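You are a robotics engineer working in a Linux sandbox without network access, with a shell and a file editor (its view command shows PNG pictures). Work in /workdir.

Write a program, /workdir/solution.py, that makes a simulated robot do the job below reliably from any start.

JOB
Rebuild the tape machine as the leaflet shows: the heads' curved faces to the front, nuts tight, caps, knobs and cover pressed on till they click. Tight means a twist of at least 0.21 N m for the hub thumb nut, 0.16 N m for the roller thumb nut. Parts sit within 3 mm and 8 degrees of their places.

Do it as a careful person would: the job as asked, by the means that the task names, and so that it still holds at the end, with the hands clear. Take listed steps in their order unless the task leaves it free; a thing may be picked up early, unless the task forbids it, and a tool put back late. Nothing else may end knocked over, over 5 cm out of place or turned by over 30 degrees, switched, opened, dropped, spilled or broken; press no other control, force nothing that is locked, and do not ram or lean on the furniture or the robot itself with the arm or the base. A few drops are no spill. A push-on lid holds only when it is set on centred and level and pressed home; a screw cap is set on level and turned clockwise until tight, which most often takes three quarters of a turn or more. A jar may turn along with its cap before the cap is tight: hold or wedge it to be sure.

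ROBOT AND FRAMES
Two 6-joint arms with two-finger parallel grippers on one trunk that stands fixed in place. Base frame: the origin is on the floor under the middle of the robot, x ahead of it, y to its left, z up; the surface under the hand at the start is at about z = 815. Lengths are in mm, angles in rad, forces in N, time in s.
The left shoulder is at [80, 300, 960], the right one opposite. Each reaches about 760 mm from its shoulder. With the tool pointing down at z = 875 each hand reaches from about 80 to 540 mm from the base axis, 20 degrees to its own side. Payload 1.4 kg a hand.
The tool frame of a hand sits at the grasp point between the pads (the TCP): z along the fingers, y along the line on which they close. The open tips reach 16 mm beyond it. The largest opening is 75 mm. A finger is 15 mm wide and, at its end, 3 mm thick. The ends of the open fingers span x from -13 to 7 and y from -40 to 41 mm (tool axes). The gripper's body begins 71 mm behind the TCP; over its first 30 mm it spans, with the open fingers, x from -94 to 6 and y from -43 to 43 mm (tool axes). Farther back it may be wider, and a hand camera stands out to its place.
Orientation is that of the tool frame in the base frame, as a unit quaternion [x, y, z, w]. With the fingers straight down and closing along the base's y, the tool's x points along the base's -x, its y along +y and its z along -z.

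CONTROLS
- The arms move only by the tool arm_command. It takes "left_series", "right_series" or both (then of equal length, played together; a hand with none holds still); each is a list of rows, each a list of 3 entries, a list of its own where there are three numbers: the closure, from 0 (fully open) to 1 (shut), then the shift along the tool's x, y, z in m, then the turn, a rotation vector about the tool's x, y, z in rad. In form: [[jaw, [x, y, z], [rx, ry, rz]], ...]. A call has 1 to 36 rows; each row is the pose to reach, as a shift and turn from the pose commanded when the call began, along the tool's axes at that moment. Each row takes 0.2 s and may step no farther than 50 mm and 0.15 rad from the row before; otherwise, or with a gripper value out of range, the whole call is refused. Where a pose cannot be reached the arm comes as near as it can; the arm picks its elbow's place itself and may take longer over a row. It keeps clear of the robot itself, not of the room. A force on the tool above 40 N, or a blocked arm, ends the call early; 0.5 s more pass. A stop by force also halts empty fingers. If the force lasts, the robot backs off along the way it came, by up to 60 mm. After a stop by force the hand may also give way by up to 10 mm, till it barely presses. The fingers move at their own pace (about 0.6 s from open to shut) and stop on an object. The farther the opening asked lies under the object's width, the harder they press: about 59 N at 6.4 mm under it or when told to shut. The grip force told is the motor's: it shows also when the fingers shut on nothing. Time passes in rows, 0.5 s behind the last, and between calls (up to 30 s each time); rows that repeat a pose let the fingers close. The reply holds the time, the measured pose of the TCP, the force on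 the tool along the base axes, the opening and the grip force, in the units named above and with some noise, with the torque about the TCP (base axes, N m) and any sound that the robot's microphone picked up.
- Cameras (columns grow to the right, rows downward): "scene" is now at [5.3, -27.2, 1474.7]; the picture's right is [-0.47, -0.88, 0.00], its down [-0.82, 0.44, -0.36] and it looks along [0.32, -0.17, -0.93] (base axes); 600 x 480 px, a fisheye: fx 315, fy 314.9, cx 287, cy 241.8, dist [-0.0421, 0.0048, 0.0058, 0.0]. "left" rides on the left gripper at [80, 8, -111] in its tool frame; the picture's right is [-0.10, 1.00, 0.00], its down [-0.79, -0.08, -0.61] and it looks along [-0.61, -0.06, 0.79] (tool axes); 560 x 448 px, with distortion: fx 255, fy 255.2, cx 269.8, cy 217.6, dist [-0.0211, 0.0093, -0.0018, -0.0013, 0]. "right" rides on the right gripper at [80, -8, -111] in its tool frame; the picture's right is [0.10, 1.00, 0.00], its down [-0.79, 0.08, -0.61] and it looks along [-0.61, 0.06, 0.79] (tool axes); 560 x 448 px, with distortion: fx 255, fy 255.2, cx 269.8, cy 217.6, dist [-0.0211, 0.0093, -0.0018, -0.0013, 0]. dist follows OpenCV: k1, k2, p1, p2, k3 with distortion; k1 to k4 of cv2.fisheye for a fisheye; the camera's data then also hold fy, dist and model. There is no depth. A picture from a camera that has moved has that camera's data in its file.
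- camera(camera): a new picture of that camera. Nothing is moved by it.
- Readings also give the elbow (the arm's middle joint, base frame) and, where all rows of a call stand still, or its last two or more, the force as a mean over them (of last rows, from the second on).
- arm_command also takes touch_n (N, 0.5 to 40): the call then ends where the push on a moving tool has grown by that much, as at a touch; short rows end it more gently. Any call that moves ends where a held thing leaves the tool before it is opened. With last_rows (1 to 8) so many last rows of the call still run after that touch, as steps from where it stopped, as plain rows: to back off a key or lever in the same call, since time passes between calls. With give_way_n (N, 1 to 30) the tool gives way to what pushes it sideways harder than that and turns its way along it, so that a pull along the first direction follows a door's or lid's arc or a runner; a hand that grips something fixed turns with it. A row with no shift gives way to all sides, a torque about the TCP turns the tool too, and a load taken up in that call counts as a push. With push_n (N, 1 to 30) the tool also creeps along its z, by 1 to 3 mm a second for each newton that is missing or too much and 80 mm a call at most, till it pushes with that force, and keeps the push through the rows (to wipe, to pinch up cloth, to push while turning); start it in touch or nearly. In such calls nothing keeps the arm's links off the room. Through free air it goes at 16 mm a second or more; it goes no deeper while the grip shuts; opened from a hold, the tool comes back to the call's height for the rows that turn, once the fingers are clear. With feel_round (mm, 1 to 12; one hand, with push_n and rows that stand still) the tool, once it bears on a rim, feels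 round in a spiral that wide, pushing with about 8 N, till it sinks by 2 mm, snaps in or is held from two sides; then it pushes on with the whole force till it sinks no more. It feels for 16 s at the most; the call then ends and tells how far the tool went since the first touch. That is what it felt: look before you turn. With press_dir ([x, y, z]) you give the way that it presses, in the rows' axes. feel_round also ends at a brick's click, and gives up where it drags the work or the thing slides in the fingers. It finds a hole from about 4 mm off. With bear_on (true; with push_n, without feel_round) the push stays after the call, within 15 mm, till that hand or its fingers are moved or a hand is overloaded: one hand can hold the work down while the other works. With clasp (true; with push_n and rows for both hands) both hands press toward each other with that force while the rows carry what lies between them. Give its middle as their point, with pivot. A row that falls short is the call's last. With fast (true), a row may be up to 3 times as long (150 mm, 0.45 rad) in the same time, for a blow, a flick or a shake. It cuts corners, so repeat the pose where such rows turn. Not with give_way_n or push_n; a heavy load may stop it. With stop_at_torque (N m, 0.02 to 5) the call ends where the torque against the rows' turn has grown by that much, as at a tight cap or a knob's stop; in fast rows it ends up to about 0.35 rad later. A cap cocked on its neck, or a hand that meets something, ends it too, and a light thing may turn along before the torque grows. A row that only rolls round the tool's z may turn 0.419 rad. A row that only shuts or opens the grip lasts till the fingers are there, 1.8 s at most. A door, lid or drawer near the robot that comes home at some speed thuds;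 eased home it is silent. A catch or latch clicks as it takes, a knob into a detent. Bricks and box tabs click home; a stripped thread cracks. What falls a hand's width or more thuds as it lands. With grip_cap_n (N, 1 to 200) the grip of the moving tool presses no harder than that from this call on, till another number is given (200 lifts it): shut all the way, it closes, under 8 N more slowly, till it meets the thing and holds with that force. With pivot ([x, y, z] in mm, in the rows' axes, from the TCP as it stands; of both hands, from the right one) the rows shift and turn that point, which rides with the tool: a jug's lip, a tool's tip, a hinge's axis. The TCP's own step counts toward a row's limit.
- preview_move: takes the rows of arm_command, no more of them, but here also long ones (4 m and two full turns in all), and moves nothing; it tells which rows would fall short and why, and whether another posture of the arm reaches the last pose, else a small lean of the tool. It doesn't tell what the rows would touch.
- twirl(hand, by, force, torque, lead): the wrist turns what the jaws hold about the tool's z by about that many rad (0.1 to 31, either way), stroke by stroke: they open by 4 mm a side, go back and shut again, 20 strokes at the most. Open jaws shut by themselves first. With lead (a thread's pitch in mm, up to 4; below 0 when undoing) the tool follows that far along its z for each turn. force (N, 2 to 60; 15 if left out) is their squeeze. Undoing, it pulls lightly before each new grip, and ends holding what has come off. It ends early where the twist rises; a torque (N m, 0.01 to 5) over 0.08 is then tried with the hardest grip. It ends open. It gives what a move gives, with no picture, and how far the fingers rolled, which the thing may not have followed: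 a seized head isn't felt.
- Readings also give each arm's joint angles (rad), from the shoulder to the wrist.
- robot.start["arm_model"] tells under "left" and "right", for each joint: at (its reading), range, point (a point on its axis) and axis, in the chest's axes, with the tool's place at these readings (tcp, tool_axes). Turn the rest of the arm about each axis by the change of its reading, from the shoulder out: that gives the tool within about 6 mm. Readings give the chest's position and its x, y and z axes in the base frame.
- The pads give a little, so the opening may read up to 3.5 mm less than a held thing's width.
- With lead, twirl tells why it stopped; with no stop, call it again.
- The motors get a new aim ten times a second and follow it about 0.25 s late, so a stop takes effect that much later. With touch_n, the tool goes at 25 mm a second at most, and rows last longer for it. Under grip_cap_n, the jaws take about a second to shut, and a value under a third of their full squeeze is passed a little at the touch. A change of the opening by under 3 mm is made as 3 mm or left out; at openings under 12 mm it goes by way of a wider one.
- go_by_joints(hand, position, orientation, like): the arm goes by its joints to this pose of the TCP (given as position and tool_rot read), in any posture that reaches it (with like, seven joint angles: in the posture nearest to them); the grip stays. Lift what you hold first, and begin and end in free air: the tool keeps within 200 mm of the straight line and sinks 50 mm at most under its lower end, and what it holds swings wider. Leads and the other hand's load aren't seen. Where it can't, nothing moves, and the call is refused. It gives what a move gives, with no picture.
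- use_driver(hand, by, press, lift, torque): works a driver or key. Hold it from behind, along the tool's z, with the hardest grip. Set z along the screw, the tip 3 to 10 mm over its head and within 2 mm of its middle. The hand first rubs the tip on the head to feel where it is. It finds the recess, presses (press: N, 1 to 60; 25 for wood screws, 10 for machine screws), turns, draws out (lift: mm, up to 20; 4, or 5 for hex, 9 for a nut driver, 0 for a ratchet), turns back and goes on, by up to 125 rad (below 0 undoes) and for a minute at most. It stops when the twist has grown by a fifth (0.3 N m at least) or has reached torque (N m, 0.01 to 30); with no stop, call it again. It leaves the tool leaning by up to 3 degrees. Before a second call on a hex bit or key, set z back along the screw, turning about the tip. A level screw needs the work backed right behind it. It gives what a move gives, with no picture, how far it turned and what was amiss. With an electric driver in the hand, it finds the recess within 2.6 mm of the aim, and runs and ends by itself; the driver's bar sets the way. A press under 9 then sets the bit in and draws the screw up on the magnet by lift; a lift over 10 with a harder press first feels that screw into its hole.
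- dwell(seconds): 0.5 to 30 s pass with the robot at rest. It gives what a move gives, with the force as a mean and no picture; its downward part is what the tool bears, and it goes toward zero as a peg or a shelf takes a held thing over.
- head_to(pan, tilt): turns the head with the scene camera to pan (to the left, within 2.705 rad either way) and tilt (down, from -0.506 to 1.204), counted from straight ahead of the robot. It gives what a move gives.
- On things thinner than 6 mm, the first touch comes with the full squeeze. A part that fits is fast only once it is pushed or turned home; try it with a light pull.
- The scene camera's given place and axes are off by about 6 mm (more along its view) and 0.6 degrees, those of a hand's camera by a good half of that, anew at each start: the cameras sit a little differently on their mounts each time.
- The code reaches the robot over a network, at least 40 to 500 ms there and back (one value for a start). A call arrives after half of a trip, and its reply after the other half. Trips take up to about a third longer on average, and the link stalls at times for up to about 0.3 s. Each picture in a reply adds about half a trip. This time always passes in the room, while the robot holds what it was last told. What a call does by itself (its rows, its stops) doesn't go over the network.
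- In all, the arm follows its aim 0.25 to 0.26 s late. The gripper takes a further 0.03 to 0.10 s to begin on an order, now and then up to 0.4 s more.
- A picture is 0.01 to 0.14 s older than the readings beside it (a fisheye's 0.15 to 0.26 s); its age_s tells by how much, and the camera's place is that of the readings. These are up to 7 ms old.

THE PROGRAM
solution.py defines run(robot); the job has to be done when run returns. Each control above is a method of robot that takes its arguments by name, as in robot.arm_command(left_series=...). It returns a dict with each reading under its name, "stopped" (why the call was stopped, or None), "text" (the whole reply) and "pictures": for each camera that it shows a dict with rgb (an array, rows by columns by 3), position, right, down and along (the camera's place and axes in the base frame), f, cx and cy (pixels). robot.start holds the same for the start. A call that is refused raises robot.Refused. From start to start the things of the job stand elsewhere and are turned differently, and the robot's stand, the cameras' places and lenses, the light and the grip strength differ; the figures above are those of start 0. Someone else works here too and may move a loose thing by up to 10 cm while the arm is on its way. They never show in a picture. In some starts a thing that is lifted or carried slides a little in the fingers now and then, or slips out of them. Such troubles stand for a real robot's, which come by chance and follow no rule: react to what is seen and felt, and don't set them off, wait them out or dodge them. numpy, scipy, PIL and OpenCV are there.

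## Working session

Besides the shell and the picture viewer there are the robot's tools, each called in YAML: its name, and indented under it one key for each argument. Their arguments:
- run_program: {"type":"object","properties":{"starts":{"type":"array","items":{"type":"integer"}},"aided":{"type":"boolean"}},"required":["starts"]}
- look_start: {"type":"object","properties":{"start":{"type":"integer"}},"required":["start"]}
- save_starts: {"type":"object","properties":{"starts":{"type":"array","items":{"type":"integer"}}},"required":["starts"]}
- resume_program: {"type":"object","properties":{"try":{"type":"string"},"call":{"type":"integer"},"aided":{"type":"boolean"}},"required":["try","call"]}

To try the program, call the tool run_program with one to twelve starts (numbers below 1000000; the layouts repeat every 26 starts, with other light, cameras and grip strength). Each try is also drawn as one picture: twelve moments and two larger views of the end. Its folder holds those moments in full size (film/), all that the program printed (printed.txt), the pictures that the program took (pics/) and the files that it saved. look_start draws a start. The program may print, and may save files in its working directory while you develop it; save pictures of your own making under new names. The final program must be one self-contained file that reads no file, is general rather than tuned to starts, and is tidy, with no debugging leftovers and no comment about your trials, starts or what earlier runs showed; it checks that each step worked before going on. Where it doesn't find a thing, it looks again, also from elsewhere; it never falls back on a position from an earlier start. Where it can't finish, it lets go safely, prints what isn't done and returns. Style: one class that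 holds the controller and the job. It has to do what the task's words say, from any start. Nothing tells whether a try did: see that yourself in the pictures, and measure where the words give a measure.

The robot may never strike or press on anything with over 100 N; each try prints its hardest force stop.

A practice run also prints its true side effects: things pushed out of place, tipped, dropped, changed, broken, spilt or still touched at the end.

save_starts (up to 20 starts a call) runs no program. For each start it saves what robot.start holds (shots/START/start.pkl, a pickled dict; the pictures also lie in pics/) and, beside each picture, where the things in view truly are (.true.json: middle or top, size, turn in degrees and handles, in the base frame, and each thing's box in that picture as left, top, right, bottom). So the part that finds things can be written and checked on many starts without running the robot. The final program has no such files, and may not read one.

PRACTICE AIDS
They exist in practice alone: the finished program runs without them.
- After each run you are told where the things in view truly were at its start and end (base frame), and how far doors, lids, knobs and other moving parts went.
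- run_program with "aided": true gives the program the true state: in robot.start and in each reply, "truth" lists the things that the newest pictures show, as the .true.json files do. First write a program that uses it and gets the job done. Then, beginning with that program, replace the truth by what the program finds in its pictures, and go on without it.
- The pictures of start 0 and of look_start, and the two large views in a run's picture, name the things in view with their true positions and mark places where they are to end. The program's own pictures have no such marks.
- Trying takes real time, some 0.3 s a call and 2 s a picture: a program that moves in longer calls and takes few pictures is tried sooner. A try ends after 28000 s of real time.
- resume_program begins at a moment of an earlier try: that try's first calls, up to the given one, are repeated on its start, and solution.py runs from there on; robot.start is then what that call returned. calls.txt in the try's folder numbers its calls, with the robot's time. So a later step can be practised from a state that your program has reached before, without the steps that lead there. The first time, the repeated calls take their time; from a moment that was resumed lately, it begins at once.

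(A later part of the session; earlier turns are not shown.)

```bash
cd /workdir/dev; cat src/60_plan.py src/70_act.py
```

```text
    # ------------------------------------------------------------------------------------------------------ planning

    def solids(self, without=None, fixed=True):
        return self.fixtures * fixed + [solid for part in self.parts if part is not without and part.in_hand is None
                                        for solid in part_solids(part.kind, part.pose)]

    @staticmethod
    def clearance(arm, angles, opening, solids, load=None, most=12.0):
        """How near the arm, the hand and points that it carries come to any solid.  Fingertips may go nearer to tops."""
        tools = true_tool(arm, angles)
        fingers = FINGER_POINTS[:, :3] + vectors(0, np.multiply.outer(opening, FINGER_POINTS[:, 3] / 2), 0)
        points = carried(tools, fingers) + np.outer(FINGER_POINTS[:, 2] > -1, 3 * UP)
        if load is not None:
            points = np.concatenate([points, carried(tools, load) + 3 * UP], -2)
        joints = carried(arm.base, arm_frames(arm, angles)[1])
        links = np.einsum("lj,njk->nlk", [[0, 1, 0, 0], [0, .6, .4, 0], [0, .3, .7, 0], [0, 0, 1, 0], [0, 0, 0, 1]], joints)
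        gaps = distances(np.concatenate([carried(tools, HAND_BALLS[:, :3]), links], -2), solids, most + 45)
        return np.min([distances(points, solids, most).min(-1), (gaps - np.r_[HAND_BALLS[:, 3], [45] * 5]).min(-1),
                       body_room(arm, angles) - 1], 0)

    def rate(self, arm, tools, outs, openings, solids, limits=np.inf):
        """The cost of having the tool at poses and of leaving them by the ways out; endless where it is over the limits."""
        angles, away = angles_for(arm, tools), angles_for(arm, pose(outs) @ tools)
        room = np.minimum(joint_room(arm, angles), joint_room(arm, away))
        costs = (np.maximum(0.3 - room, 0) / 0.13) ** 2 + 2 * (1 + tools[:, 2, 2]) + 0.15 * angles[:, 5] ** 2
        open_ = np.flatnonzero((room > 0.03) & (costs < limits))
        gaps, openings = np.zeros(len(tools)), np.broadcast_to(openings, len(tools))
        gaps[open_] = 12
        for share in (0.0, 1.0, 0.3, 0.6):
            if len(open_):
                way = angles[open_] + share * (away - angles)[open_]
                gaps[open_] = np.minimum(gaps[open_], self.clearance(arm, way, openings[open_], solids))
                open_ = open_[gaps[open_] > LEAST_GAP]
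        return np.where(gaps > LEAST_GAP, costs + (np.maximum(7 - gaps, 0) / 2.2) ** 2, np.inf)

    def picks(self, kind, frame, solids, styles=STYLES):
        """The best grips on a standing part, one for each hand and way of holding it."""
        heading, pitch = (a.ravel() for a in np.meshgrid(HEADINGS, PITCHES))
        sides = np.round(heading / (np.pi / 2), 2) % 4 * bool(kind.box)
        best = {}
        for style in styles:
            limit = min([pick.cost for pick in best.values()], default=np.inf) + RELAY_COST
            if style.cost > limit - 3:
                break
            tools, outs, widths, firm = holds(kind, heading, pitch, style)
            openings = widths + style.spare + 3 * (sides % 1 > 0)
            extra = np.where(firm & (openings <= FULL_OPENING), style.cost + 3 * (sides % 1 > 0), np.inf)
            for arm in self.arms.values():
                costs = self.rate(arm, frame @ tools, outs @ frame[:3, :3].T, openings, solids, min(limit, 1e3) - extra) + extra
                for i in np.flatnonzero(costs < limit):
                    key = (arm.hand, sides[i], pitch[i], style.lean, style.shift, style.shallow)
                    if key not in best or costs[i] < best[key].cost:
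                        best[key] = Record(arm=arm, cost=costs[i], hold=tools[i], out=frame[:3, :3] @ outs[i], width=widths[i],
                                           opening=openings[i], square=sides[i] % 1 == 0 and style.lean == 0)
        return sorted(best.values(), key=lambda pick: pick.cost)

    def best_put(self, arm, hold, width, frames, rise, solids, extra=0.0):
        """Of a part's possible poses, the one that a hand with this hold sets it in best."""
        costs = self.rate(arm, frames @ hold, np.tile(rise * UP, (len(frames), 1)), width + 6, solids) + extra
        return Record(cost=costs.min(), frame=frames[np.argmin(costs)])

    def best_seating(self, arm, hold, width, kind, seat, solids):
        yaws = {"head cover": [0, np.pi]}.get(kind.name, [0] if kind.box else HEADINGS)
        grazing = (max(0.0, np.arctan2(-hold[2, 0], -hold[2, 2]) - 0.4) / 0.16) ** 2
        return self.best_put(arm, hold, width, seat @ pose(axes=about(2, yaws)), entry_height(seat) + 8, solids, grazing)

    def direct_move(self, picks, kind, seat, solids):
        """The cheapest of the grips that let a part be seated as it is held."""
        best = Record(cost=np.inf, pick=None, direct=True)
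        for pick in picks:
            if pick.square and pick.cost < best.cost:
                cost = pick.cost + self.best_seating(pick.arm, pick.hold, pick.width, kind, seat, solids).cost
                if cost < best.cost:
                    best = Record(cost=cost, pick=pick, direct=True)
        return best

    def waiting_places(self, part, seat, solids):
        """Poses on the panel or the table from which a part is easily taken to its seat, and what that costs."""
        kind = part.kind
        spots = np.vstack([plan_grid((-100, -170), (105, 171), 10, 0.0).reshape(-1, 3),
                           plan_grid((-240, -440), (160, 441), 20, TABLE).reshape(-1, 3)])
        room = distances(spots + 2.5 * UP, [solid for solid in solids if solid[7] > 2 or TABLE < solid[7] < 0], 70)
        room = np.minimum(room, np.where(spots[:, 2] == 0, (DECK_HALF - (0, 12) - np.abs(spots[:, :2])).min(1) + 12,
                                         distances(spots + 5 * UP, self.fixtures[:1], 200) - 30)) - min(kind.radius, 30)
        room[~self.on_table(spots, 60)] = 0
        reaches = [np.linalg.norm((spots - carried(arm.base, arm.foot[None]))[:, :2], axis=1) for arm in self.arms.values()]
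        costs = (np.maximum(np.max(reaches, 0) - 440, 0) / 40 + np.maximum(30 - room, 0) / 6 + (spots[:, 2] < 0)
                 + np.linalg.norm(spots - seat[:3, 3], axis=1) / 300)
        chosen, frames, onward = [], [], []
        for i in np.argsort(costs):
            if room[i] > 12 and len(chosen) < 12 and all(np.linalg.norm(spots[i] - other) > 80 for other in chosen):
                chosen.append(spots[i])
        for spot in chosen:
            for yaw in HEADINGS[::6] if kind.box else [0.0]:
                frame = pose(spot, about(2, yaw))
                hull = carried(frame, part_hull(kind))
                if (distances(hull + 2.5 * UP, [solid for solid in solids if solid[7] > spot[2] + 2]).min() > 8
                        and (spot[2] < 0 or (np.abs(hull[:, :2]) < DECK_HALF - (0, 13)).all())):
                    cost = self.direct_move(self.picks(kind, frame, solids, STYLES[:1]), kind, seat, solids).cost
                    for turn in (0, 0.26, -0.26) if kind.box else HEADINGS[::2]:
                        frames.append(frame @ pose(axes=about(2, turn)))
                        onward.append(min(cost, 20) + 0.5 * (spot[2] < 0))
        return np.array(frames).reshape(-1, 4, 4), np.array(onward)

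    def plan_move(self, part, seat):
        """The grip for a part's next move: to its seat, or to a place from which it can be taken there better."""
        kind, solids = part.kind, self.solids(without=part)
        picks = self.picks(kind, part.pose, solids)
        plan = self.direct_move(picks, kind, seat, solids)
        detour = RELAY_COST * (1 + part.moves)
        if picks and picks[0].cost + detour + 2 < plan.cost:
            frames, onward = self.waiting_places(part, seat, solids)
            for pick in picks[:20] if len(frames) else ():
                if pick.cost + detour + onward.min() < plan.cost:
                    put = self.best_put(pick.arm, pick.hold, pick.width, frames, kind.height + 10, solids, onward)
                    if pick.cost + detour + put.cost < plan.cost:
                        plan = Record(cost=pick.cost + detour + put.cost, pick=pick, direct=False, frame=put.frame)
        return plan

    @staticmethod
    def climb(arm, path, height, gaps_at):
        """Lengthen a path of joint angles till the tool is at a height, each step as clear of things as can be."""
        for _ in range(50):
            tool = true_tool(arm, path[-1])
            if tool[2, 3] >= height:
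                break
            trials = angles_for(arm, pose(CLIMB_STEPS[:, :3]) @ tool @ from_twist(CLIMB_STEPS * (0, 0, 0, 1, 1, 1)))
            scores = (CLIMB_STEPS[:, 2] - 25 * np.abs(CLIMB_STEPS[:, 3:]).sum(1)
                      - 100 * np.maximum(0.1 - joint_room(arm, trials), 0))
            if np.argmax(scores) or gaps_at(trials[:1])[0] < 10:
                scores += 2 * np.minimum(gaps_at(trials), 10)
            path.append(trials[np.argmax(scores)])

    def travel(self, arm, goal):
        """Take the tool to a pose through free air."""
        solids, opening = self.solids(), max(arm.jaw, arm.opening)
        load = arm.load and carried(arm.load.in_hand, part_hull(arm.load.kind))

        def gaps_at(angles):
            return self.clearance(arm, np.asarray(angles), opening, solids, load, 22)

        up, down, best = [arm_angles(arm, arm.aim)], [angles_for(arm, goal)], (-np.inf, None)
        for height in (TABLE, 50, 80, 105, 130, 160, 200, 250):
            for way in (up, down):
                self.climb(arm, way, height, gaps_at)
            crossing = np.linspace(up[-1], down[-1], 40)
            places, gaps = true_tool(arm, crossing)[:, :3, 3], gaps_at(crossing)
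            wanted = np.min([np.minimum(gaps[end] - 1 + 0.2 * np.linalg.norm((places - places[end])[:, :2], axis=1), 20)
                             for end in (0, -1)], 0)
            score = min((gaps - wanted).min(), 0) + 100 * min(gaps.min() - min(gaps[0], gaps[-1], 3), 0)
            if score > best[0]:
                best = (score, np.vstack([up, crossing, down[::-1]]))
            if score == 0:
                break
        path = best[1]
        gaps = gaps_at(path)
        if gaps.min() < min(gaps[0], gaps[-1], 1.5) - 1.5:
            raise Trouble("there is no free way for the hand")
        reply, arm.offset = self.follow(arm, path, np.clip(2.2 * gaps, 10, 45)), np.eye(4)
        if reply["stopped"]:
            raise Trouble("the hand met something on its way")
        if arm.fell_short or np.linalg.norm((arm.aim - arm.reading)[:3, 3]) > 9:
            arm.aim, arm.fell_short = arm.reading, False
            self.move_straight(arm, goal, 12)

    @staticmethod
    def aimed(arm):
        """Where the tool would truly be if the arm stood just as it was last told."""
        return true_tool(arm, arm_angles(arm, arm.aim))

    # ------------------------------------------------------------------------------------------------ moving one part

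    def shift(self, arm, goal, pace=12.0, **options):
        """Move by as much as the tool truly is from a goal."""
        return self.move_straight(arm, goal @ inverse(self.tool(arm)) @ self.aimed(arm), pace, **options)

    def settle(self, arm, goal, tolerance=0.8):
        """Bring the tool to a pose in free air, exactly above all in x and y."""
        aim = inverse(arm.offset) @ goal
        for _ in range(4):
            if self.move_straight(arm, aim, 12, shake=True)["stopped"]:
                raise Trouble("the hand met something")
            miss = (goal - self.tool(arm))[:3, 3]
            say('    settle',miss) #DBG
            if np.hypot(*miss[:2]) < tolerance and abs(miss[2]) < 2.5 or arm.fell_short:
                return
            aim = between(self.tool(arm), goal, 0.8) @ inverse(self.tool(arm)) @ aim

    def wiggle(self, arm, tools, pushes, radii):
        """Go through poses with joint offsets added, circling round them so that a part finds its way over a post."""
        turns = np.arange(len(pushes)) * np.pi / 3
        circling = pose(vectors(radii * np.cos(turns), radii * np.sin(turns), 0))
        return self.send(arm, arm_frames(arm, angles_for(arm, circling @ tools) + pushes)[0])

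    @staticmethod
    def bearing(arm, angles, point, force, torque=(0, 0, 0)):
        """How far beyond these angles the joints must be told to go for the tool to bear on a point."""
        tools = true_tool(arm, angles + np.vstack([np.zeros(6), 1e-5 * np.eye(6)]))
        moves = to_twist(pose(-point) @ tools[1:] @ inverse(tools[0]) @ pose(point)) / 1e-5
        return (moves[:, :3] @ force / 1000 + moves[:, 3:] @ torque) / JOINT_STIFFNESS

    def measure(self, view, part, spread=4.0):
        """Fit a standing part's place to a picture."""
        kind, frame, solids = part.kind, part.pose, self.solids(without=part)
        edges = part_edges(kind, (inverse(frame) @ view.pose)[:3, 3])
        edges = edges[unblocked(carried(frame, edges[:, :3]), view.pose[:3, 3], solids, slack=6)]

        def frame_for(values):
            return frame @ pose(values[..., :3], about(2, values[..., 3]))

        spreads = np.diag([spread, spread, 0.4 if view.located else 1.0, 0.15 if kind.box else 1e-3, SIZE_DOUBT]) ** 2
        fit = fit_edges(view, lambda eye: edges, lambda values: swollen(frame_for(values), kind, values[..., 4]), spreads,
                        reaches=(10, 7, 5, 3, 2, 2))
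        fit.pose = frame_for(fit.values)
        say('  measure',view.call,view.located,fit.values,fit.hits,fit.seen) #DBG
        if fit.share > 0.5:
            level = pose(-fit.values[2] * UP)
            part.pose = level @ fit.pose
            view.arm.offset = level @ view.arm.offset
        return fit

    def measure_held(self, view, part):
        """Fit a held part's pose in the hand to a picture.  It sits as it was gripped, unless that fits clearly worse."""
        kind, frame = part.kind, view.tool @ part.in_hand
        ahead = unit(np.cross(view.tool[:3, 1], frame[:3, 2]))
        middle = pose(frame[:3, 3] + frame[:3, 2] * kind.height / 2, np.c_[ahead, np.cross(frame[:3, 2], ahead), frame[:3, 2]])

        def frame_for(values):
            return middle @ from_twist(values[..., :6]) @ inverse(middle) @ frame

        def fitted(spreads, start=None):
            return fit_edges(view, lambda eye: part_edges(kind, eye), lambda values: swollen(frame_for(values), kind, values[..., 6]),
                             np.diag([*spreads, 0.03 if kind.box else 1e-3, SIZE_DOUBT]) ** 2, start, 0 * view.hidden, (6, 4, 3, 2, 2))

        fit = fitted((1.2, 1.0, 1.0, 0.008, 0.01))
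        fit.shifted = False
        if fit.share < 0.85 or np.linalg.norm(fit.values[:3]) > 2.5:
            other = max((fitted((1.5, 1.0, 7.0, 0.015, 0.03 + abs(tilt)), (0, 0, drop, 0, tilt, 0, 0))
                         for drop in (0, -4, -8, -12) for tilt in (0, 0.25, -0.25)), key=lambda fit: fit.hits)
            if other.hits > fit.hits + 0.06 * fit.seen or other.hits > 0.95 * fit.hits and other.values[2] < -3:
                fit, fit.shifted = other, True
        fit.pose = frame_for(fit.values)
        say('  held',view.call,view.fit and (view.fit.hits,view.fit.seen),fit.values[:3],(fit.values[3:]*100).round(1),fit.hits,fit.seen,'SHIFTED'*fit.shifted) #DBG
        return fit

    def pick_up(self, part, pick):
        arm = pick.arm
        self.use(arm)
        arm.jaw = pick.opening
        self.travel(arm, pose(pick.out) @ part.pose @ pick.hold)
        self.measure(self.look(arm), part)
        goal = part.pose @ pick.hold
        self.settle(arm, pose(pick.out) @ goal, 1.2)
        self.shift(arm, goal)
        self.measure(self.look(arm), part, 2.0)
        goal = part.pose @ pick.hold
        say('  down',(goal - self.tool(arm))[:3, 3]) #DBG
        if np.linalg.norm((goal - self.tool(arm))[:3, 3]) > 1.5:
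            self.shift(arm, goal)
        self.set_jaw(arm, 0)
        say('  grip',arm.opening,pick.width,(goal - self.tool(arm))[:3, 3]) #DBG
        part.in_hand, arm.load = inverse(self.tool(arm)) @ part.pose, part

    def held_pose(self, arm):
        return self.tool(arm) @ arm.load.in_hand

    def thread_on(self, arm, seat):
        """Find the post with the held part, touch by touch, and slide the part down it as far as it goes freely.

        The camera judges distance worst, so the doubt about the part's place is longest along its line of sight.
        Each touch that finds no hole rules out the spot where it landed.
        """
        part, entry, chances = arm.load, entry_height(seat), None

        def place():
            return (self.held_pose(arm) - seat)[:3, 3]

        for _ in range(4):
            view = self.look(arm)
            fit = self.measure_held(view, part)
            if chances is None or fit.shifted:
                part.in_hand, target = inverse(view.tool) @ fit.pose, np.zeros(2)
                sight = unit((fit.pose - view.pose)[:3, 3])[:2]
                doubt = np.linalg.inv(0.6 ** 2 * np.eye(2) + 1.5 ** 2 * np.outer(sight, sight))
                chances = (1 + np.einsum("xyi,ij,xyj->xy", SEARCH_SPOTS, doubt, SEARCH_SPOTS) / 4) ** -3
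            self.settle(arm, pose((*target, entry + 4)) @ seat @ inverse(part.in_hand))
            hover, drop = self.aimed(arm), place()[2] - entry
            push = self.bearing(arm, arm.angles, self.held_pose(arm)[:3, 3], -UP)
            for _ in range(6):
                self.wiggle(arm, raised(hover, -drop * np.array([0, 0, 0.4, 0.8, 1, 1, 1, 1, 1, 1, 1, 1])),
                            np.outer([0, 0, 0, 0, 0.4, 0.9, 1.4, 2, 2.5, 3, 3.5, 3.5], push), np.r_[[0] * 5, [1.2] * 6, 0])
                landed = place()
                say('  peck',target,landed-entry*UP,arm.force) #DBG
                if landed[2] < entry - 4:
                    count = 4 + int(entry / 5)
                    self.wiggle(arm, raised(hover, -drop - np.linspace(0, entry, count + 1)[1:]), np.outer([3.5] * count, push),
                                np.r_[[1.5] * (count - 1), 0])
                    say('  home',place(),arm.force) #DBG
                    return True
                self.move_straight(arm, hover, 15)
                if landed[2] > entry + 3.5:
                    break
                chances *= 1 - 0.9 * np.exp(-(np.linalg.norm(SEARCH_SPOTS - landed[:2], axis=2) / 1.1) ** 4)
                target = SEARCH_SPOTS.reshape(-1, 2)[np.argmax(gaussian_filter(chances, 2.5))]
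                hover = pose((*target - landed[:2], 0)) @ hover
        return False

    def tighten(self, arm, seat):
        """Turn the held nut clockwise, stroke by stroke, till it is tight."""
        part, solids = arm.load, self.solids()
        axis = pose(self.held_pose(arm)[:3, 3])
        turns = np.arange(-18, 19) / 20
        for stroke in range(40):
            tool = raised(true_tool(arm, arm.angles), -4) if stroke == 0 else raised(tool, min(0, true_tool(arm, arm.angles)[2, 3] - 4 - tool[2, 3]) * 0)
            centre = pose(carried(tool, part.in_hand[None, :3, 3])[0])
            path = angles_for(arm, centre @ pose(axes=about(2, turns)) @ inverse(centre) @ tool)
            barred = np.flatnonzero((joint_room(arm, path) < 0.05) | (self.clearance(arm, path, part.kind.grip + 8, solids) < -3))
            first, last = max([-1, *barred[barred < 18]]) + 1, min([37, *barred[barred > 18]]) - 1
            if stroke:
                self.set_jaw(arm, part.kind.grip + 8)
                self.follow(arm, path[first:last + 1], 28)
                self.set_jaw(arm, 0)
            h0=heading_of(arm.reading) #DBG
            reply = self.follow(arm, path[first:last if stroke else 19][::-1], 14, stop_at_torque=0.2)
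            say('  turn',stroke,wrap(h0-heading_of(arm.reading)).round(2),(self.held_pose(arm)-seat)[:3,3],'lag',wrap(heading_of(arm.reading)-heading_of(arm.aim)).round(3),reply[arm.hand+'_moment'],arm.force,reply['stopped'] and 'STOP',extra(reply)[-30:]*('heard' in reply['text'])) #DBG
            if reply["stopped"]:
                return True
        return False

    def let_go(self, arm, frame, opening):
        """Take the load off the arm, open the fingers and draw them away upward."""
        part = arm.load
        self.follow(arm, angles_for(arm, raised(true_tool(arm, arm.angles), -1.0))[None], 15)
        self.set_jaw(arm, opening)
        part.in_hand, part.pose, arm.load = None, frame, None
        self.move_straight(arm, raised(self.aimed(arm), part.kind.height + 5), 15)

    def press_home(self, part, seat):
        """Press on a part's top with the shut fingers till it clicks."""
        top, solids = seat[:3, 3] + part.kind.height * UP, self.solids(without=part)
        heading, pitch = (a.ravel() for a in np.meshgrid(HEADINGS, np.arange(-3, 8) / 10))
        corners = vectors(np.interp(pitch, (-0.1, 0.1), (-5, 5.5)), 0, FINGER_TIP)
        tools = pose(top, tool_axes(heading, pitch)) @ pose(-corners)
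        options = []
        for arm in self.arms.values():
            costs = self.rate(arm, tools, np.tile(15 * UP, (len(tools), 1)), 0, solids) + 2 * (arm is not self.working)
            for i in np.argsort(costs)[:60]:
                angles = angles_for(arm, tools[i])
                push = self.bearing(arm, angles, top, -UP)
                room = min(joint_room(arm, angles + 38 * push) * 100, body_room(arm, angles + 38 * push))
                options.append((costs[i] + max(3 - room, 0), arm, tools[i]))
        cost, arm, tool = min(options, key=lambda option: option[0])
        self.use(arm)
        arm.jaw = 0
        self.travel(arm, raised(tool, 14))
        self.look(arm)
        self.settle(arm, raised(tool, 10))
        above = self.aimed(arm)
        self.shift(arm, tool)
        angles, last = arm_angles(arm, arm.aim), 0
        push = self.bearing(arm, angles, top, -UP)
        for force in (8, 14, 20, 25, 30, 34, 38):
            reply, last = self.follow(arm, angles + np.outer(np.linspace(last, force, 5)[1:], push), 10), force
            say('  push',force,(self.tool(arm)-tool)[:3,3],arm.force,reply['stopped'],extra(reply)) #DBG
            if "heard" in reply["text"] or reply["stopped"]:
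                break
        if not reply["stopped"]:
            self.follow(arm, angles + np.outer(np.linspace(last, 0, 8)[1:], push), 25)
        self.move_straight(arm, above, 15)
        return "heard" in reply["text"]

    def use(self, arm):
        self.working = arm
        for other in self.arms.values():
            if other is not arm:
                self.park(other)

    def park(self, arm):
        goal = self.parking_angles(arm)
        if np.abs(arm.angles - goal).max() > 0.1:
            self.travel(arm, true_tool(arm, goal))
```

```bash
cd /workdir/dev; cat harness.py build.py lib.py e7.py t37.py; cut -c1-200 aid.py
```

```text
# ===== practice harness (not part of the final program) =====
import pickle, time, traceback
np.set_printoptions(precision=2, suppress=True, linewidth=200)
class Logged:
    def __init__(s, robot):
        s.r, s.start, s.Refused, s.log, s.t = robot, robot.start, robot.Refused, [], 0
        s.add('start', {}, robot.start)
    def add(s, n, k, r):
        r = dict(r); r['pictures'] = {c: {**p, 'rgb': None} for c, p in r.get('pictures', {}).items()}
        s.t = r.get('time', s.t); s.last = r
        s.log.append((n, k, r))
    def __getattr__(s, n):
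        def f(**k):
            r = getattr(s.r, n)(**k); s.add(n, k, r); return r
        return f
    def save(s):
        pickle.dump(s.log, open('log.pkl', 'wb')); pickle.dump(_views, open('views.pkl', 'wb'))
_out = []; _views = {}
def _recorded(method):
    def f(J, *a, **k):
        v = method(J, *a, **k); arm = v.arm; v.call = len(J.robot.log) - 1
        _views[v.call] = dict({k: x for k, x in vars(v).items() if k not in ('image', 'hidden', 'arm', 'fit', 'tones')}, hand=arm and arm.hand,
            opening=arm and arm.opening, load=arm and arm.load and (arm.load.kind.name, arm.load.in_hand), deck=J.deck,
            parts=[(p.kind.name, p.pose.copy(), p.seated) for p in J.parts if p.in_hand is None and p.kind])
        return v
    return f
TapeMachineJob.look = _recorded(TapeMachineJob.look)
TapeMachineJob.look_with_head = _recorded(TapeMachineJob.look_with_head)
def say(*a):
    _out.append(' '.join(str(x) for x in a))
def run(robot):
    lg = Logged(robot)
    try:
        experiment(lg)
    except Exception:
        say(traceback.format_exc()); print(traceback.format_exc()[-400:])
    finally:
        lg.save(); open('out.txt', 'w').write('\n'.join(_out) + '\n')
import sys,glob,os
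d=os.path.dirname(os.path.abspath(__file__))
def source(): return ''.join(open(f).read() for f in sorted(glob.glob(d+'/src/*.py')))
if __name__=='__main__':
    s=source()
    if len(sys.argv)==1: s=''.join(l for l in s.splitlines(True) if '#DBG' not in l)
    if len(sys.argv)>1: s+=open(d+'/harness.py').read()+''.join(open(f).read() for f in sys.argv[1:])
    compile(s,'solution.py','exec'); open(d+'/../solution.py','w').write(s)
"""offline: the program's code, plus replay of logged runs"""
import build,pickle,glob,json,os
def say(*a): pass
exec(compile(build.source(),'src','exec'))
np.set_printoptions(precision=2,suppress=True,linewidth=200)
def save(n,rgb): cv2.imwrite(n,np.ascontiguousarray(np.clip(rgb,0,255).astype(np.uint8)[...,::-1]))
def load(run):
    d=f'/workdir/runs/{run}'; L=pickle.load(open(d+'/log.pkl','rb'))
    fs=sorted((f for f in glob.glob(d+'/pics/*.png') if not os.path.basename(f).startswith('000_')),key=lambda f:int(os.path.basename(f).split('_')[0])); i=0
    for n,k,r in L[1:]:
        for c,p in r['pictures'].items():
            p['file']=fs[i]; assert fs[i].endswith(c+'.png'); i+=1
    return L
def rgb(p): return cv2.imread(p['file'])[...,::-1]
class Refused(Exception): pass
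class Replay:
    Refused=Refused
    def __init__(s,run): s.L=load(run); s.start=s.L[0][2]; s.i=0; s.t=0; s.log=[]
    def __getattr__(s,n):
        def f(**k):
            s.i+=1
            if s.i>=len(s.L): raise EOFError
            m,kk,r=s.L[s.i]
            if m!=n: raise EOFError(f'diverged at {s.i}: {m} vs {n}')
            s.t=r.get('time',s.t); s.last=r
            return {**r,'pictures':{c:{**p,'rgb':rgb(p)} for c,p in r['pictures'].items()}}
        return f
def grid(ims,cols):
    H=max(i.shape[0] for i in ims);W=max(i.shape[1] for i in ims)
    M=np.zeros((-(-len(ims)//cols)*H,cols*W,3),np.uint8)
    for k,i in enumerate(ims): M[k//cols*H:k//cols*H+i.shape[0],k%cols*W:k%cols*W+i.shape[1]]=np.clip(i,0,255)
    return M
def cached(n):
    C=pickle.load(open(f'/workdir/dev/cache/{n}.pkl','rb'))
    C['views']=[Record(**{**w,'image':w['image'].astype(np.float32),'hidden':w['hidden'].astype(np.uint8)}) for w in C['views']]
    C['arms']={h:Record(**a) for h,a in C['arms'].items()}
    return Record(**C)
def crop(v,p,half_mm,size=200,rot=None):
    """crop round a 3D point"""
    c=project(v,np.array([p],float))[0]; dist=np.linalg.norm(v.pose[:3,3]-p); s=half_mm/dist*v.focal[0]/(size/2)
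    if rot is None: rot=not v.fisheye
    g=(np.arange(size)-size/2+.5)*s*(-1 if rot else 1)
    m=np.stack(np.broadcast_arrays(c[0]+g[None],c[1]+g[:,None]),-1).astype(np.float32)
    im=cv2.remap(v.image,m[...,0],m[...,1],cv2.INTER_CUBIC)
    return im,(lambda q:(project(v,q)-c)/s*(-1 if rot else 1)+size/2-.5)
def run_views(run):
    L=load(run); V={}
    for i,w in pickle.load(open(f'/workdir/runs/{run}/views.pkl','rb')).items():
        v=Record(**w); p,=L[i][2]['pictures'].values(); v.image=rgb(p).astype(np.float32); v.truth=L[i][2].get('truth'); v.arm=None
        v.hidden=outlines(v,[carried(v.tool,b) for b in gripper_bodies(v.opening)],3) if v.hand else np.zeros(v.image.shape[:2],np.uint8); V[i]=v
    return V
def overlay(v,kind,F,half=None,size=200,label='',more=()):
    im,f=crop(v,F[:3,3]+kind.height/2*UP,half or kind.radius*1.3+8,size); im=np.ascontiguousarray(np.clip(im,0,255).astype(np.uint8))
    for G,col in ((F,(255,0,255)),*((G,(0,255,0)) for G in more)):
        for p in f(carried(G,part_edges(kind,(inverse(G)@v.pose)[:3,3])[:,:3])): cv2.circle(im,(int(round(p[0])),int(round(p[1]))),0,col,1)
    cv2.putText(im,str(label),(2,11),0,.38,(255,255,0),1); return im
def refind(J,robot,p):
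    for a in J.arms.values(): J.park(a)
    b=carried(J.deck,p.pose[None,:3,3])[0]
    J.look_with_head(np.arctan2(b[1],b[0]),1.0)
    c=[t for t in robot.last.get('truth',[]) if t['name']==p.kind.name and t['centre'][2]<790]
    if not c: return False
    t=min(c,key=lambda t:np.linalg.norm(t['centre']-b)); p.pose=pose((*(t['centre']-J.true_deck)[:2],TABLE),about(2,np.radians(t['yaw']+90))); say('  refound',p.pose[:2,3]); return True
def one(J,robot,name,seat):
    p=min([p for p in J.parts if p.kind.name==name and not p.seated],key=lambda p:np.linalg.norm(p.pose[:3,3]-seat[:3,3]))
    for attempt in range(4):
        pl=J.plan_move(p,seat); say('==',name,robot.t,len(robot.log),pl.direct,pl.pick and (pl.pick.arm.hand,round(pl.pick.cost,1),round(pl.cost,1),'pitch',np.arctan2(-pl.pick.hold[2,0],-pl.pick.hold[2,2]).round(2)))
        if not pl.pick: return False
        a=pl.pick.arm; J.use(a); a.jaw=pl.pick.opening; J.travel(a,pose(pl.pick.out)@p.pose@pl.pick.hold); J.look(a)
        t=truth_of(J,robot,name,p.pose[:3,3])
        if t is not None and np.linalg.norm(t[0][:2])>8: refind(J,robot,p); continue
        old=p.pose; J.pick_up(p,pl.pick); hold=inverse(p.in_hand)
        if a.opening<5:
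            p.in_hand=a.load=None; J.set_jaw(a,pl.pick.opening); refind(J,robot,p); continue
        H=entry_height(seat) if pl.direct else 4
        S=J.best_seating(a,pl.pick.hold,pl.pick.width,p.kind,seat,J.solids()).frame if pl.direct else pl.frame
        J.travel(a,raised(S@hold,H+10))
        if a.opening<5: say('DROPPED'); p.in_hand=a.load=None; J.parts.remove(p); return False
        if pl.direct:
            if not J.thread_on(a,S): say('GAVE UP'); raise Trouble('gave up')
            v=J.look(a); f=J.measure_held(v,p); say('  seated',(f.pose-S)[:3,3],truth_of(J,robot,name,S[:3,3]))
        else: J.shift(a,raised(S,-2)@hold)
        if pl.direct and p.kind.fit=='screw':
            J.tighten(a,S); c=pose(J.held_pose(a)[:3,3]); c=inverse(a.offset)@c; c=pose(c[:3,3])
            for k in range(12 if name[0]=='h' and S[1,3]>0 or robot.start['truth'][0]['centre'][0]%2 else 3):
                h0=heading_of(a.reading); r=J.move_straight(a,c@pose(axes=about(2,-.02*(1+k//4)))@inverse(c)@J.aimed(a))
                say('  more',wrap(h0-heading_of(a.reading)).round(3),'lag',wrap(heading_of(a.reading)-heading_of(a.aim)).round(3),r[a.hand+'_moment'],extra(r))
            J.follow(a,a.angles[None])
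        J.let_go(a,S,pl.pick.width+8); p.seated=pl.direct; p.moves+=1
        v=J.look(a); f=J.measure(v,p,2); p.pose=S if pl.direct else p.pose; say('  after',f.values[:3],f.hits,f.seen,truth_of(J,robot,name,S[:3,3]))
        if pl.direct and p.kind.fit=='click': J.press_home(p,S); J.look(J.working); say('  pressed',truth_of(J,robot,name,S[:3,3]))
        if pl.direct: return True
def experiment(robot):
    J=TapeMachineJob(robot)
    for a in J.arms.values(): J.move_joints(a,J.parking_angles(a))
    J.find_deck(); aided_setup(J,robot)
    for a in J.arms.values(): warm_up(J,a); J.park(a)
    bad=[]
    for step in LEAFLET_STEPS:
        for name,place,z in step:
            if any(np.hypot(*np.subtract(place,b))<(50 if name=='head cover' else 5) for b in bad): continue
            if not one(J,robot,name,pose((*place,z))): bad.append(place)
    for a in J.arms.values(): J.park(a)
    J.look_with_head(np.arctan2(*J.deck[1::-1,3]),1.0)
# world model on cached surveys
from lib import *
import sys,time,collections
def setup(n):
    C=cached(n); J=TapeMachineJob.__new__(TapeMachineJob); J.arms=C.arms; J.parts=[]; J.spots=None; J.working=None
    J.deck=pose(C.deck); J.fixtures=machine_solids()+[block(0,0,2000,2000,TABLE-100,TABLE)]; J.table=J.fixtures[-1]; J.fixtures.append(block(-C.deck[0],-C.deck[1],147,420,-17,40))
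    for a in J.arms.values(): a.angles=J.parking_angles(a); a.offset=np.eye(4); a.limits[0,2]=STRAIGHTEST_ELBOW; a.viewpoints=None
    J.park=lambda a:None; J.locate=lambda v,s:None; it=iter(C.views[:3]); J.look_with_head=lambda p,t:next(it)
    J.survey_with_head(); return J,C
def report(J,C):
    T=[t for t in C.truth if t['name'] in KINDS]; out=[]; used=set()
    for t in T:
        d,j=min((np.linalg.norm(p.pose[:2,3]-t['centre'][:2]),j) for j,p in enumerate(J.parts)); p=J.parts[j]
        if d>25: out.append(f"MISS {t['name']}{t['centre'][:2].astype(int)}"); continue
        used.add(j)
        if p.kind.name!=t['name']: out.append(f"{t['name']}->{p.kind.name}")
        elif d>9 or p.kind.box and abs(wrap((heading_of(p.pose)-np.radians(t['yaw']+90))*(1+(t['name']=='head cover'))))>.3: out.append(f"off {t['name']} {d:.0f}")
    out+=[f'EXTRA {p.kind.name}{p.pose[:2,3].astype(int)}' for j,p in enumerate(J.parts) if j not in used]
    return '; '.join(out).replace('thumb ','').replace('  ',' ')
if __name__=='__main__':
  for n in map(int,sys.argv[1:]):
    t0=time.time(); J,C=setup(n); L=[t for t in C.truth if t['name']=='leaflet']; lf=[s for s in J.fixtures if s[4]==210][:1]
    s=f"{n} {time.time()-t0:.0f}s table {np.array(J.table[:5]).round(0).astype(int)} leaf {(np.array(lf[0][:3])-np.r_[L[0]['centre'][:2],np.radians(L[0]['yaw']+90)]).round(2) if L and lf else len(lf)} spools {len([s for s in J.fixtures if s[5]>50])} | {report(J,C)}"
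    for v in C.views[3:]:
        if not v.fisheye:
            a=J.arms[v.camera]; a.angles=v.angles; v.arm=a; J.observe(v)
    print(s,'\n    ==>',report(J,C),flush=True)
LAYOUTS={0: ((425.0, -225.0), [('reel table', 605.0, 68.0, -28.0), ('hub adaptor', 612.0, -172.0, 7.0), ('guide roller', 621.0, 226.0, 146.0), ('reel table', 520.0, -666.0, 110.0), ('guide roller', 50
def aided_setup(J,robot):
    T=robot.start['truth']
    n=max(LAYOUTS,key=lambda n:sum(any(t['name']==u[0] and abs(t['centre'][0]-u[1])+abs(t['centre'][1]-u[2])<4 for u in LAYOUTS[n][1]) for t in T))
    d,T=LAYOUTS[n]; d=(d[0]-1,d[1]-3); J.true_deck=np.r_[d,815.]; say('layout',n,d)
    for name,x,y,yaw in T:
        F=pose((x-d[0],y-d[1],TABLE),about(2,np.radians(yaw+90)))
        if name in KINDS: J.parts.append(Record(kind=KINDS[name],pose=F,in_hand=None,seated=False,moves=0))
        if name=='leaflet':
            for k in range(5):
                c=F[:3,3]+F[:3,0]*(k*12.); J.fixtures.append(block(*c[:2],96-k*12,210,TABLE,TABLE+53*(k+1),heading_of(F)))
def truth_of(J,robot,name,near):
    c=[t for t in robot.last.get('truth',[]) if t['name']==name]
    if not c: return None
    t=min(c,key=lambda t:np.linalg.norm(t['centre']-J.true_deck-near))
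    return (np.array(t['centre'])-J.true_deck-(0,0,KINDS[name].height/2)-near),t['yaw'],t['tilt']
def warm_up(J,a):
    f=carried(a.base,a.foot[None])[0]; az=np.arctan2(-f[1],-f[0]); dist=np.hypot(*f[:2])
    for (r,sw,z,pitch,turn) in [(min(dist,480),az,150,.3,0),(min(dist-30,440),az,120,.1,-.7*a.side),(min(dist-60,400),az,120,-0.1,.7*a.side)]:
        p=np.r_[f[:2]+r*np.array([np.cos(sw),np.sin(sw)]),z]
        for k in range(10):
            q=angles_for(a,pose(p,tool_axes(sw+turn,pitch+k*.06)))
            if joint_room(a,q)>0.03: break
        J.move_joints(a,q); v=J.look(a); say(a.hand,v.fit and (v.fit.hits,v.fit.seen),len(a.finger_sightings))
def extra(r): return ' | '.join(l for l in r['text'].split('\n') if not any(l.startswith(p) for p in('time','left_','right_','chest','head pan','truth','left joints','right joints')))[:200]
```

```bash
cd /workdir/dev; cat o.sh; ls ../runs | tail -12; ./o.sh $(ls ../runs | tail -1) 'zzz' 150 | head -90
```

```text
#!/bin/bash
# o.sh RUN [grep -v pattern]
grep -v "${2:-settle}" /workdir/runs/$1/out.txt | tr -s ' ' | sed 's/np.float64//g; s/array//g; s/\[ /[/g; s/ \]/]/g' | cut -c1-${3:-230}
017_start12
017_start13
018_start12
018_start13
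019_start12
019_start13
019_start14
019_start15
020_start12
020_start13
020_start14
020_start15
layout 15 (424.0, 22.0)
left (368, 374) 1
left (337, 342) 2
left (388, 389) 3
right (375, 378) 1
right (323, 324) 2
right (374, 383) 3
== erase head 43.1 20 True ('left', (0.0), (0.1), 'pitch', (0.0))
 measure 23 False [5.75 -2.52 0.03 -0. -0.] 94 109
 settle [1.08 -0.45 1.22]
 measure 26 False [0.56 0.79 0.47 -0. 0.] 102 110
 down [-3.21 -0.32 -2.9]
 grip 22.3 22.999999997 [1.17 0.14 0.95]
 held 30 (257, 267) [0.13 -0.21 -0.05] [0.5 -0.9 -3. -0.1] 76 86 
 settle [0.79 -0.82 2.31]
 settle [0.88 1.19 0.34]
 settle [-1.22 -1.3 -1.08]
 settle [0.97 0.5 -0.37]
 peck [0. 0.] [-1.06 -0.39 -5.96] [2.2 -2.1 0.6]
 home [-1.27 -1.17 -1.08] [1. 0.6 3.5]
 held 37 (210, 232) [0.15 0.05 -0.05] [0.3 -0.5 0.1 -0.1] 76 86 
 seated [-1.49 -1.16 -0.74] (([0.5, 0. , 1.5]), -89.0, 0)
 measure 41 True [-1.01 -0.47 -0.01 0.02 -0.] 80 86
 after [-1.01 -0.47 -0.01] 80 86 (([0.5, 0. , 0.5]), -89.0, 0)
== record head 86.9 42 True ('left', (0.2), (0.3), 'pitch', (0.2))
 measure 45 False [1.52 3.61 0.06 0. 0.] 105 110
 settle [0.65 -0.75 0.45]
 measure 48 False [-0.44 0.19 0.54 -0.01 0.] 102 110
 down [-1.8 0.2 -1.24]
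 grip 22.3 22.999999997 [0.77 0.39 1.1]
 held 52 (238, 262) [0.63 -1.29 0.02] [0.4 -0.5 -1.1 -0.4] 77 86 
 settle [1.28 -1.99 2.87]
 settle [-0.52 1.12 -0.54]
 settle [0.28 -0.39 1.5]
 peck [0. 0.] [-1.27 1.22 -1.11] [-2.8 2.6 0.5]
 peck [0. 0.] [-0.2 -0.1 -1.32] [-1. 0.5 1.8]
 peck [0.5 1.] [1.18 1.05 -0.82] [3.3 -2.9 0.8]
 peck [0. -1.25] [-0.29 -0.7 -1.02] [-0.2 2. 0.4]
 peck [0. 1.5] [-0.46 0.94 -1.22] [-1.6 2.1 2.1]
 peck [0. -1.75] [0.83 -1.47 -1.14] [-1.6 0.5 1.5]
 held 68 (225, 251) [0.03 -0.02 -0.14] [0.3 -0.1 0. -0.1] 79 86 
 settle [1.14 -0.72 2.54]
 settle [-0.06 -0.8 -0.65]
 settle [-0.59 1.7 -2.04]
 settle [0.85 -0.53 2.55]
 peck [-0.5 -2.] [-0.85 -0.52 -5.62] [-0.8 1. -0.1]
 home [-0.75 -0.52 -0.42] [1.5 -1. 3.1]
 held 75 (219, 252) [-0.1 -0.04 -0.03] [0.1 0.2 -0.1 0.] 59 86 
 seated [-1.85 -0.85 0.01] (([-0.5, 0. , 1.5]), -90.0, 1)
 measure 79 True [-1.58 -0.34 0.12 -0. 0.01] 59 67
 after [-1.58 -0.34 0.12] 59 67 (([-0.5, 0. , 0.5]), -90.0, 0)
== playback head 167.1 80 True ('left', (5.6), (7.2), 'pitch', (0.4))
 measure 83 True [0. -1.34 -0.09 0.01 -0.] 72 87
 settle [-0.26 -1.11 0.3]
 measure 86 True [-0.3 0.93 -0.23 -0.04 -0.01] 94 107
 down [-1.01 -0.2 -2.24]
 grip 23.0 23.999999996 [1.48 0.4 1.72]
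 held 90 (261, 299) [1.44 -1.78 0.77] [-0.7 -0.5 0.3 -0.5] 98 107 
 settle [0.48 -1.26 0.35]
 settle [0.36 0.3 2.58]
 settle [-0.01 -0.46 -1.96]
 peck [0. 0.] [-0.05 1.11 -6.66] [-0.6 0.8 0.4]
 home [-0.32 0.7 0.52] [0.4 -1.1 3.9]
 held 96 (246, 281) [0.2 0.06 -0.39] [0.2 2.7 -0. -0.1] 84 107 SHIFTED
 seated [-1.27 0.49 0.45] (([-0.5, 0. , 1.5]), -91.0, 1)
 measure 100 True [-0.51 0.49 0.01 -0.02 0.] 90 107
 after [-0.51 0.49 0.01] 90 107 (([-0.5, 0. , 0.5]), -91.0, 0)
== pinch roller 209.4 101 True ('left', (4.5), (5.6), 'pitch', (-0.1))
 measure 104 False [-2.44 0.24 0.04 -0. 0.] 15 15
 settle [0.64 -0.81 1.04]
 measure 107 False [0. 0. 0. 0. 0.] 0 0
 down [-1.02 1.6 -3.72]
 grip 34.7 36.0 [0.33 0.42 -0.67]
 held 111 (112, 115) [3.2 0.21 -0.28] [0.2 0.4 0. -1.2] 112 114 
 settle [0.57 -1.34 2.11]
 settle [1.19 0.04 0.96]
 settle [-0.9 -0.34 0.55]
 settle [0.08 0.69 -1.96]
 peck [0. 0.] [-2.58 -1.4 -9.02] [1. -3. 1.7]
 home [-1.14 -1.32 16.52] [1.7 -2.1 2.8]
 held 118 (92, 94) [0.41 -0.02 -0.93] [0.2 0.6 0. -0.9] 104 114 
 seated [-1.36 -0.43 0.66] (([0., 0., 2.]), 16.0, 0)
 measure 122 True [0.39 0.2 -0.25 -0. -0.02] 100 102
 after [0.39 0.2 -0.25] 100 102 (([1., 0., 0.]), 17.0, 0)
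== capstan sleeve 262.2 123 True ('left', (0.5), (0.6), 'pitch', (0.2))
 measure 126 False [0. 0. 0. 0. 0.] 0 0
 settle [0.96 -0.22 -0.17]
 measure 129 False [0. 0. 0. 0. 0.] 0 0
 down [-2.33 -0.07 -2.2]
 grip 14.3 16.0 [0.72 -1.08 1.41]
```

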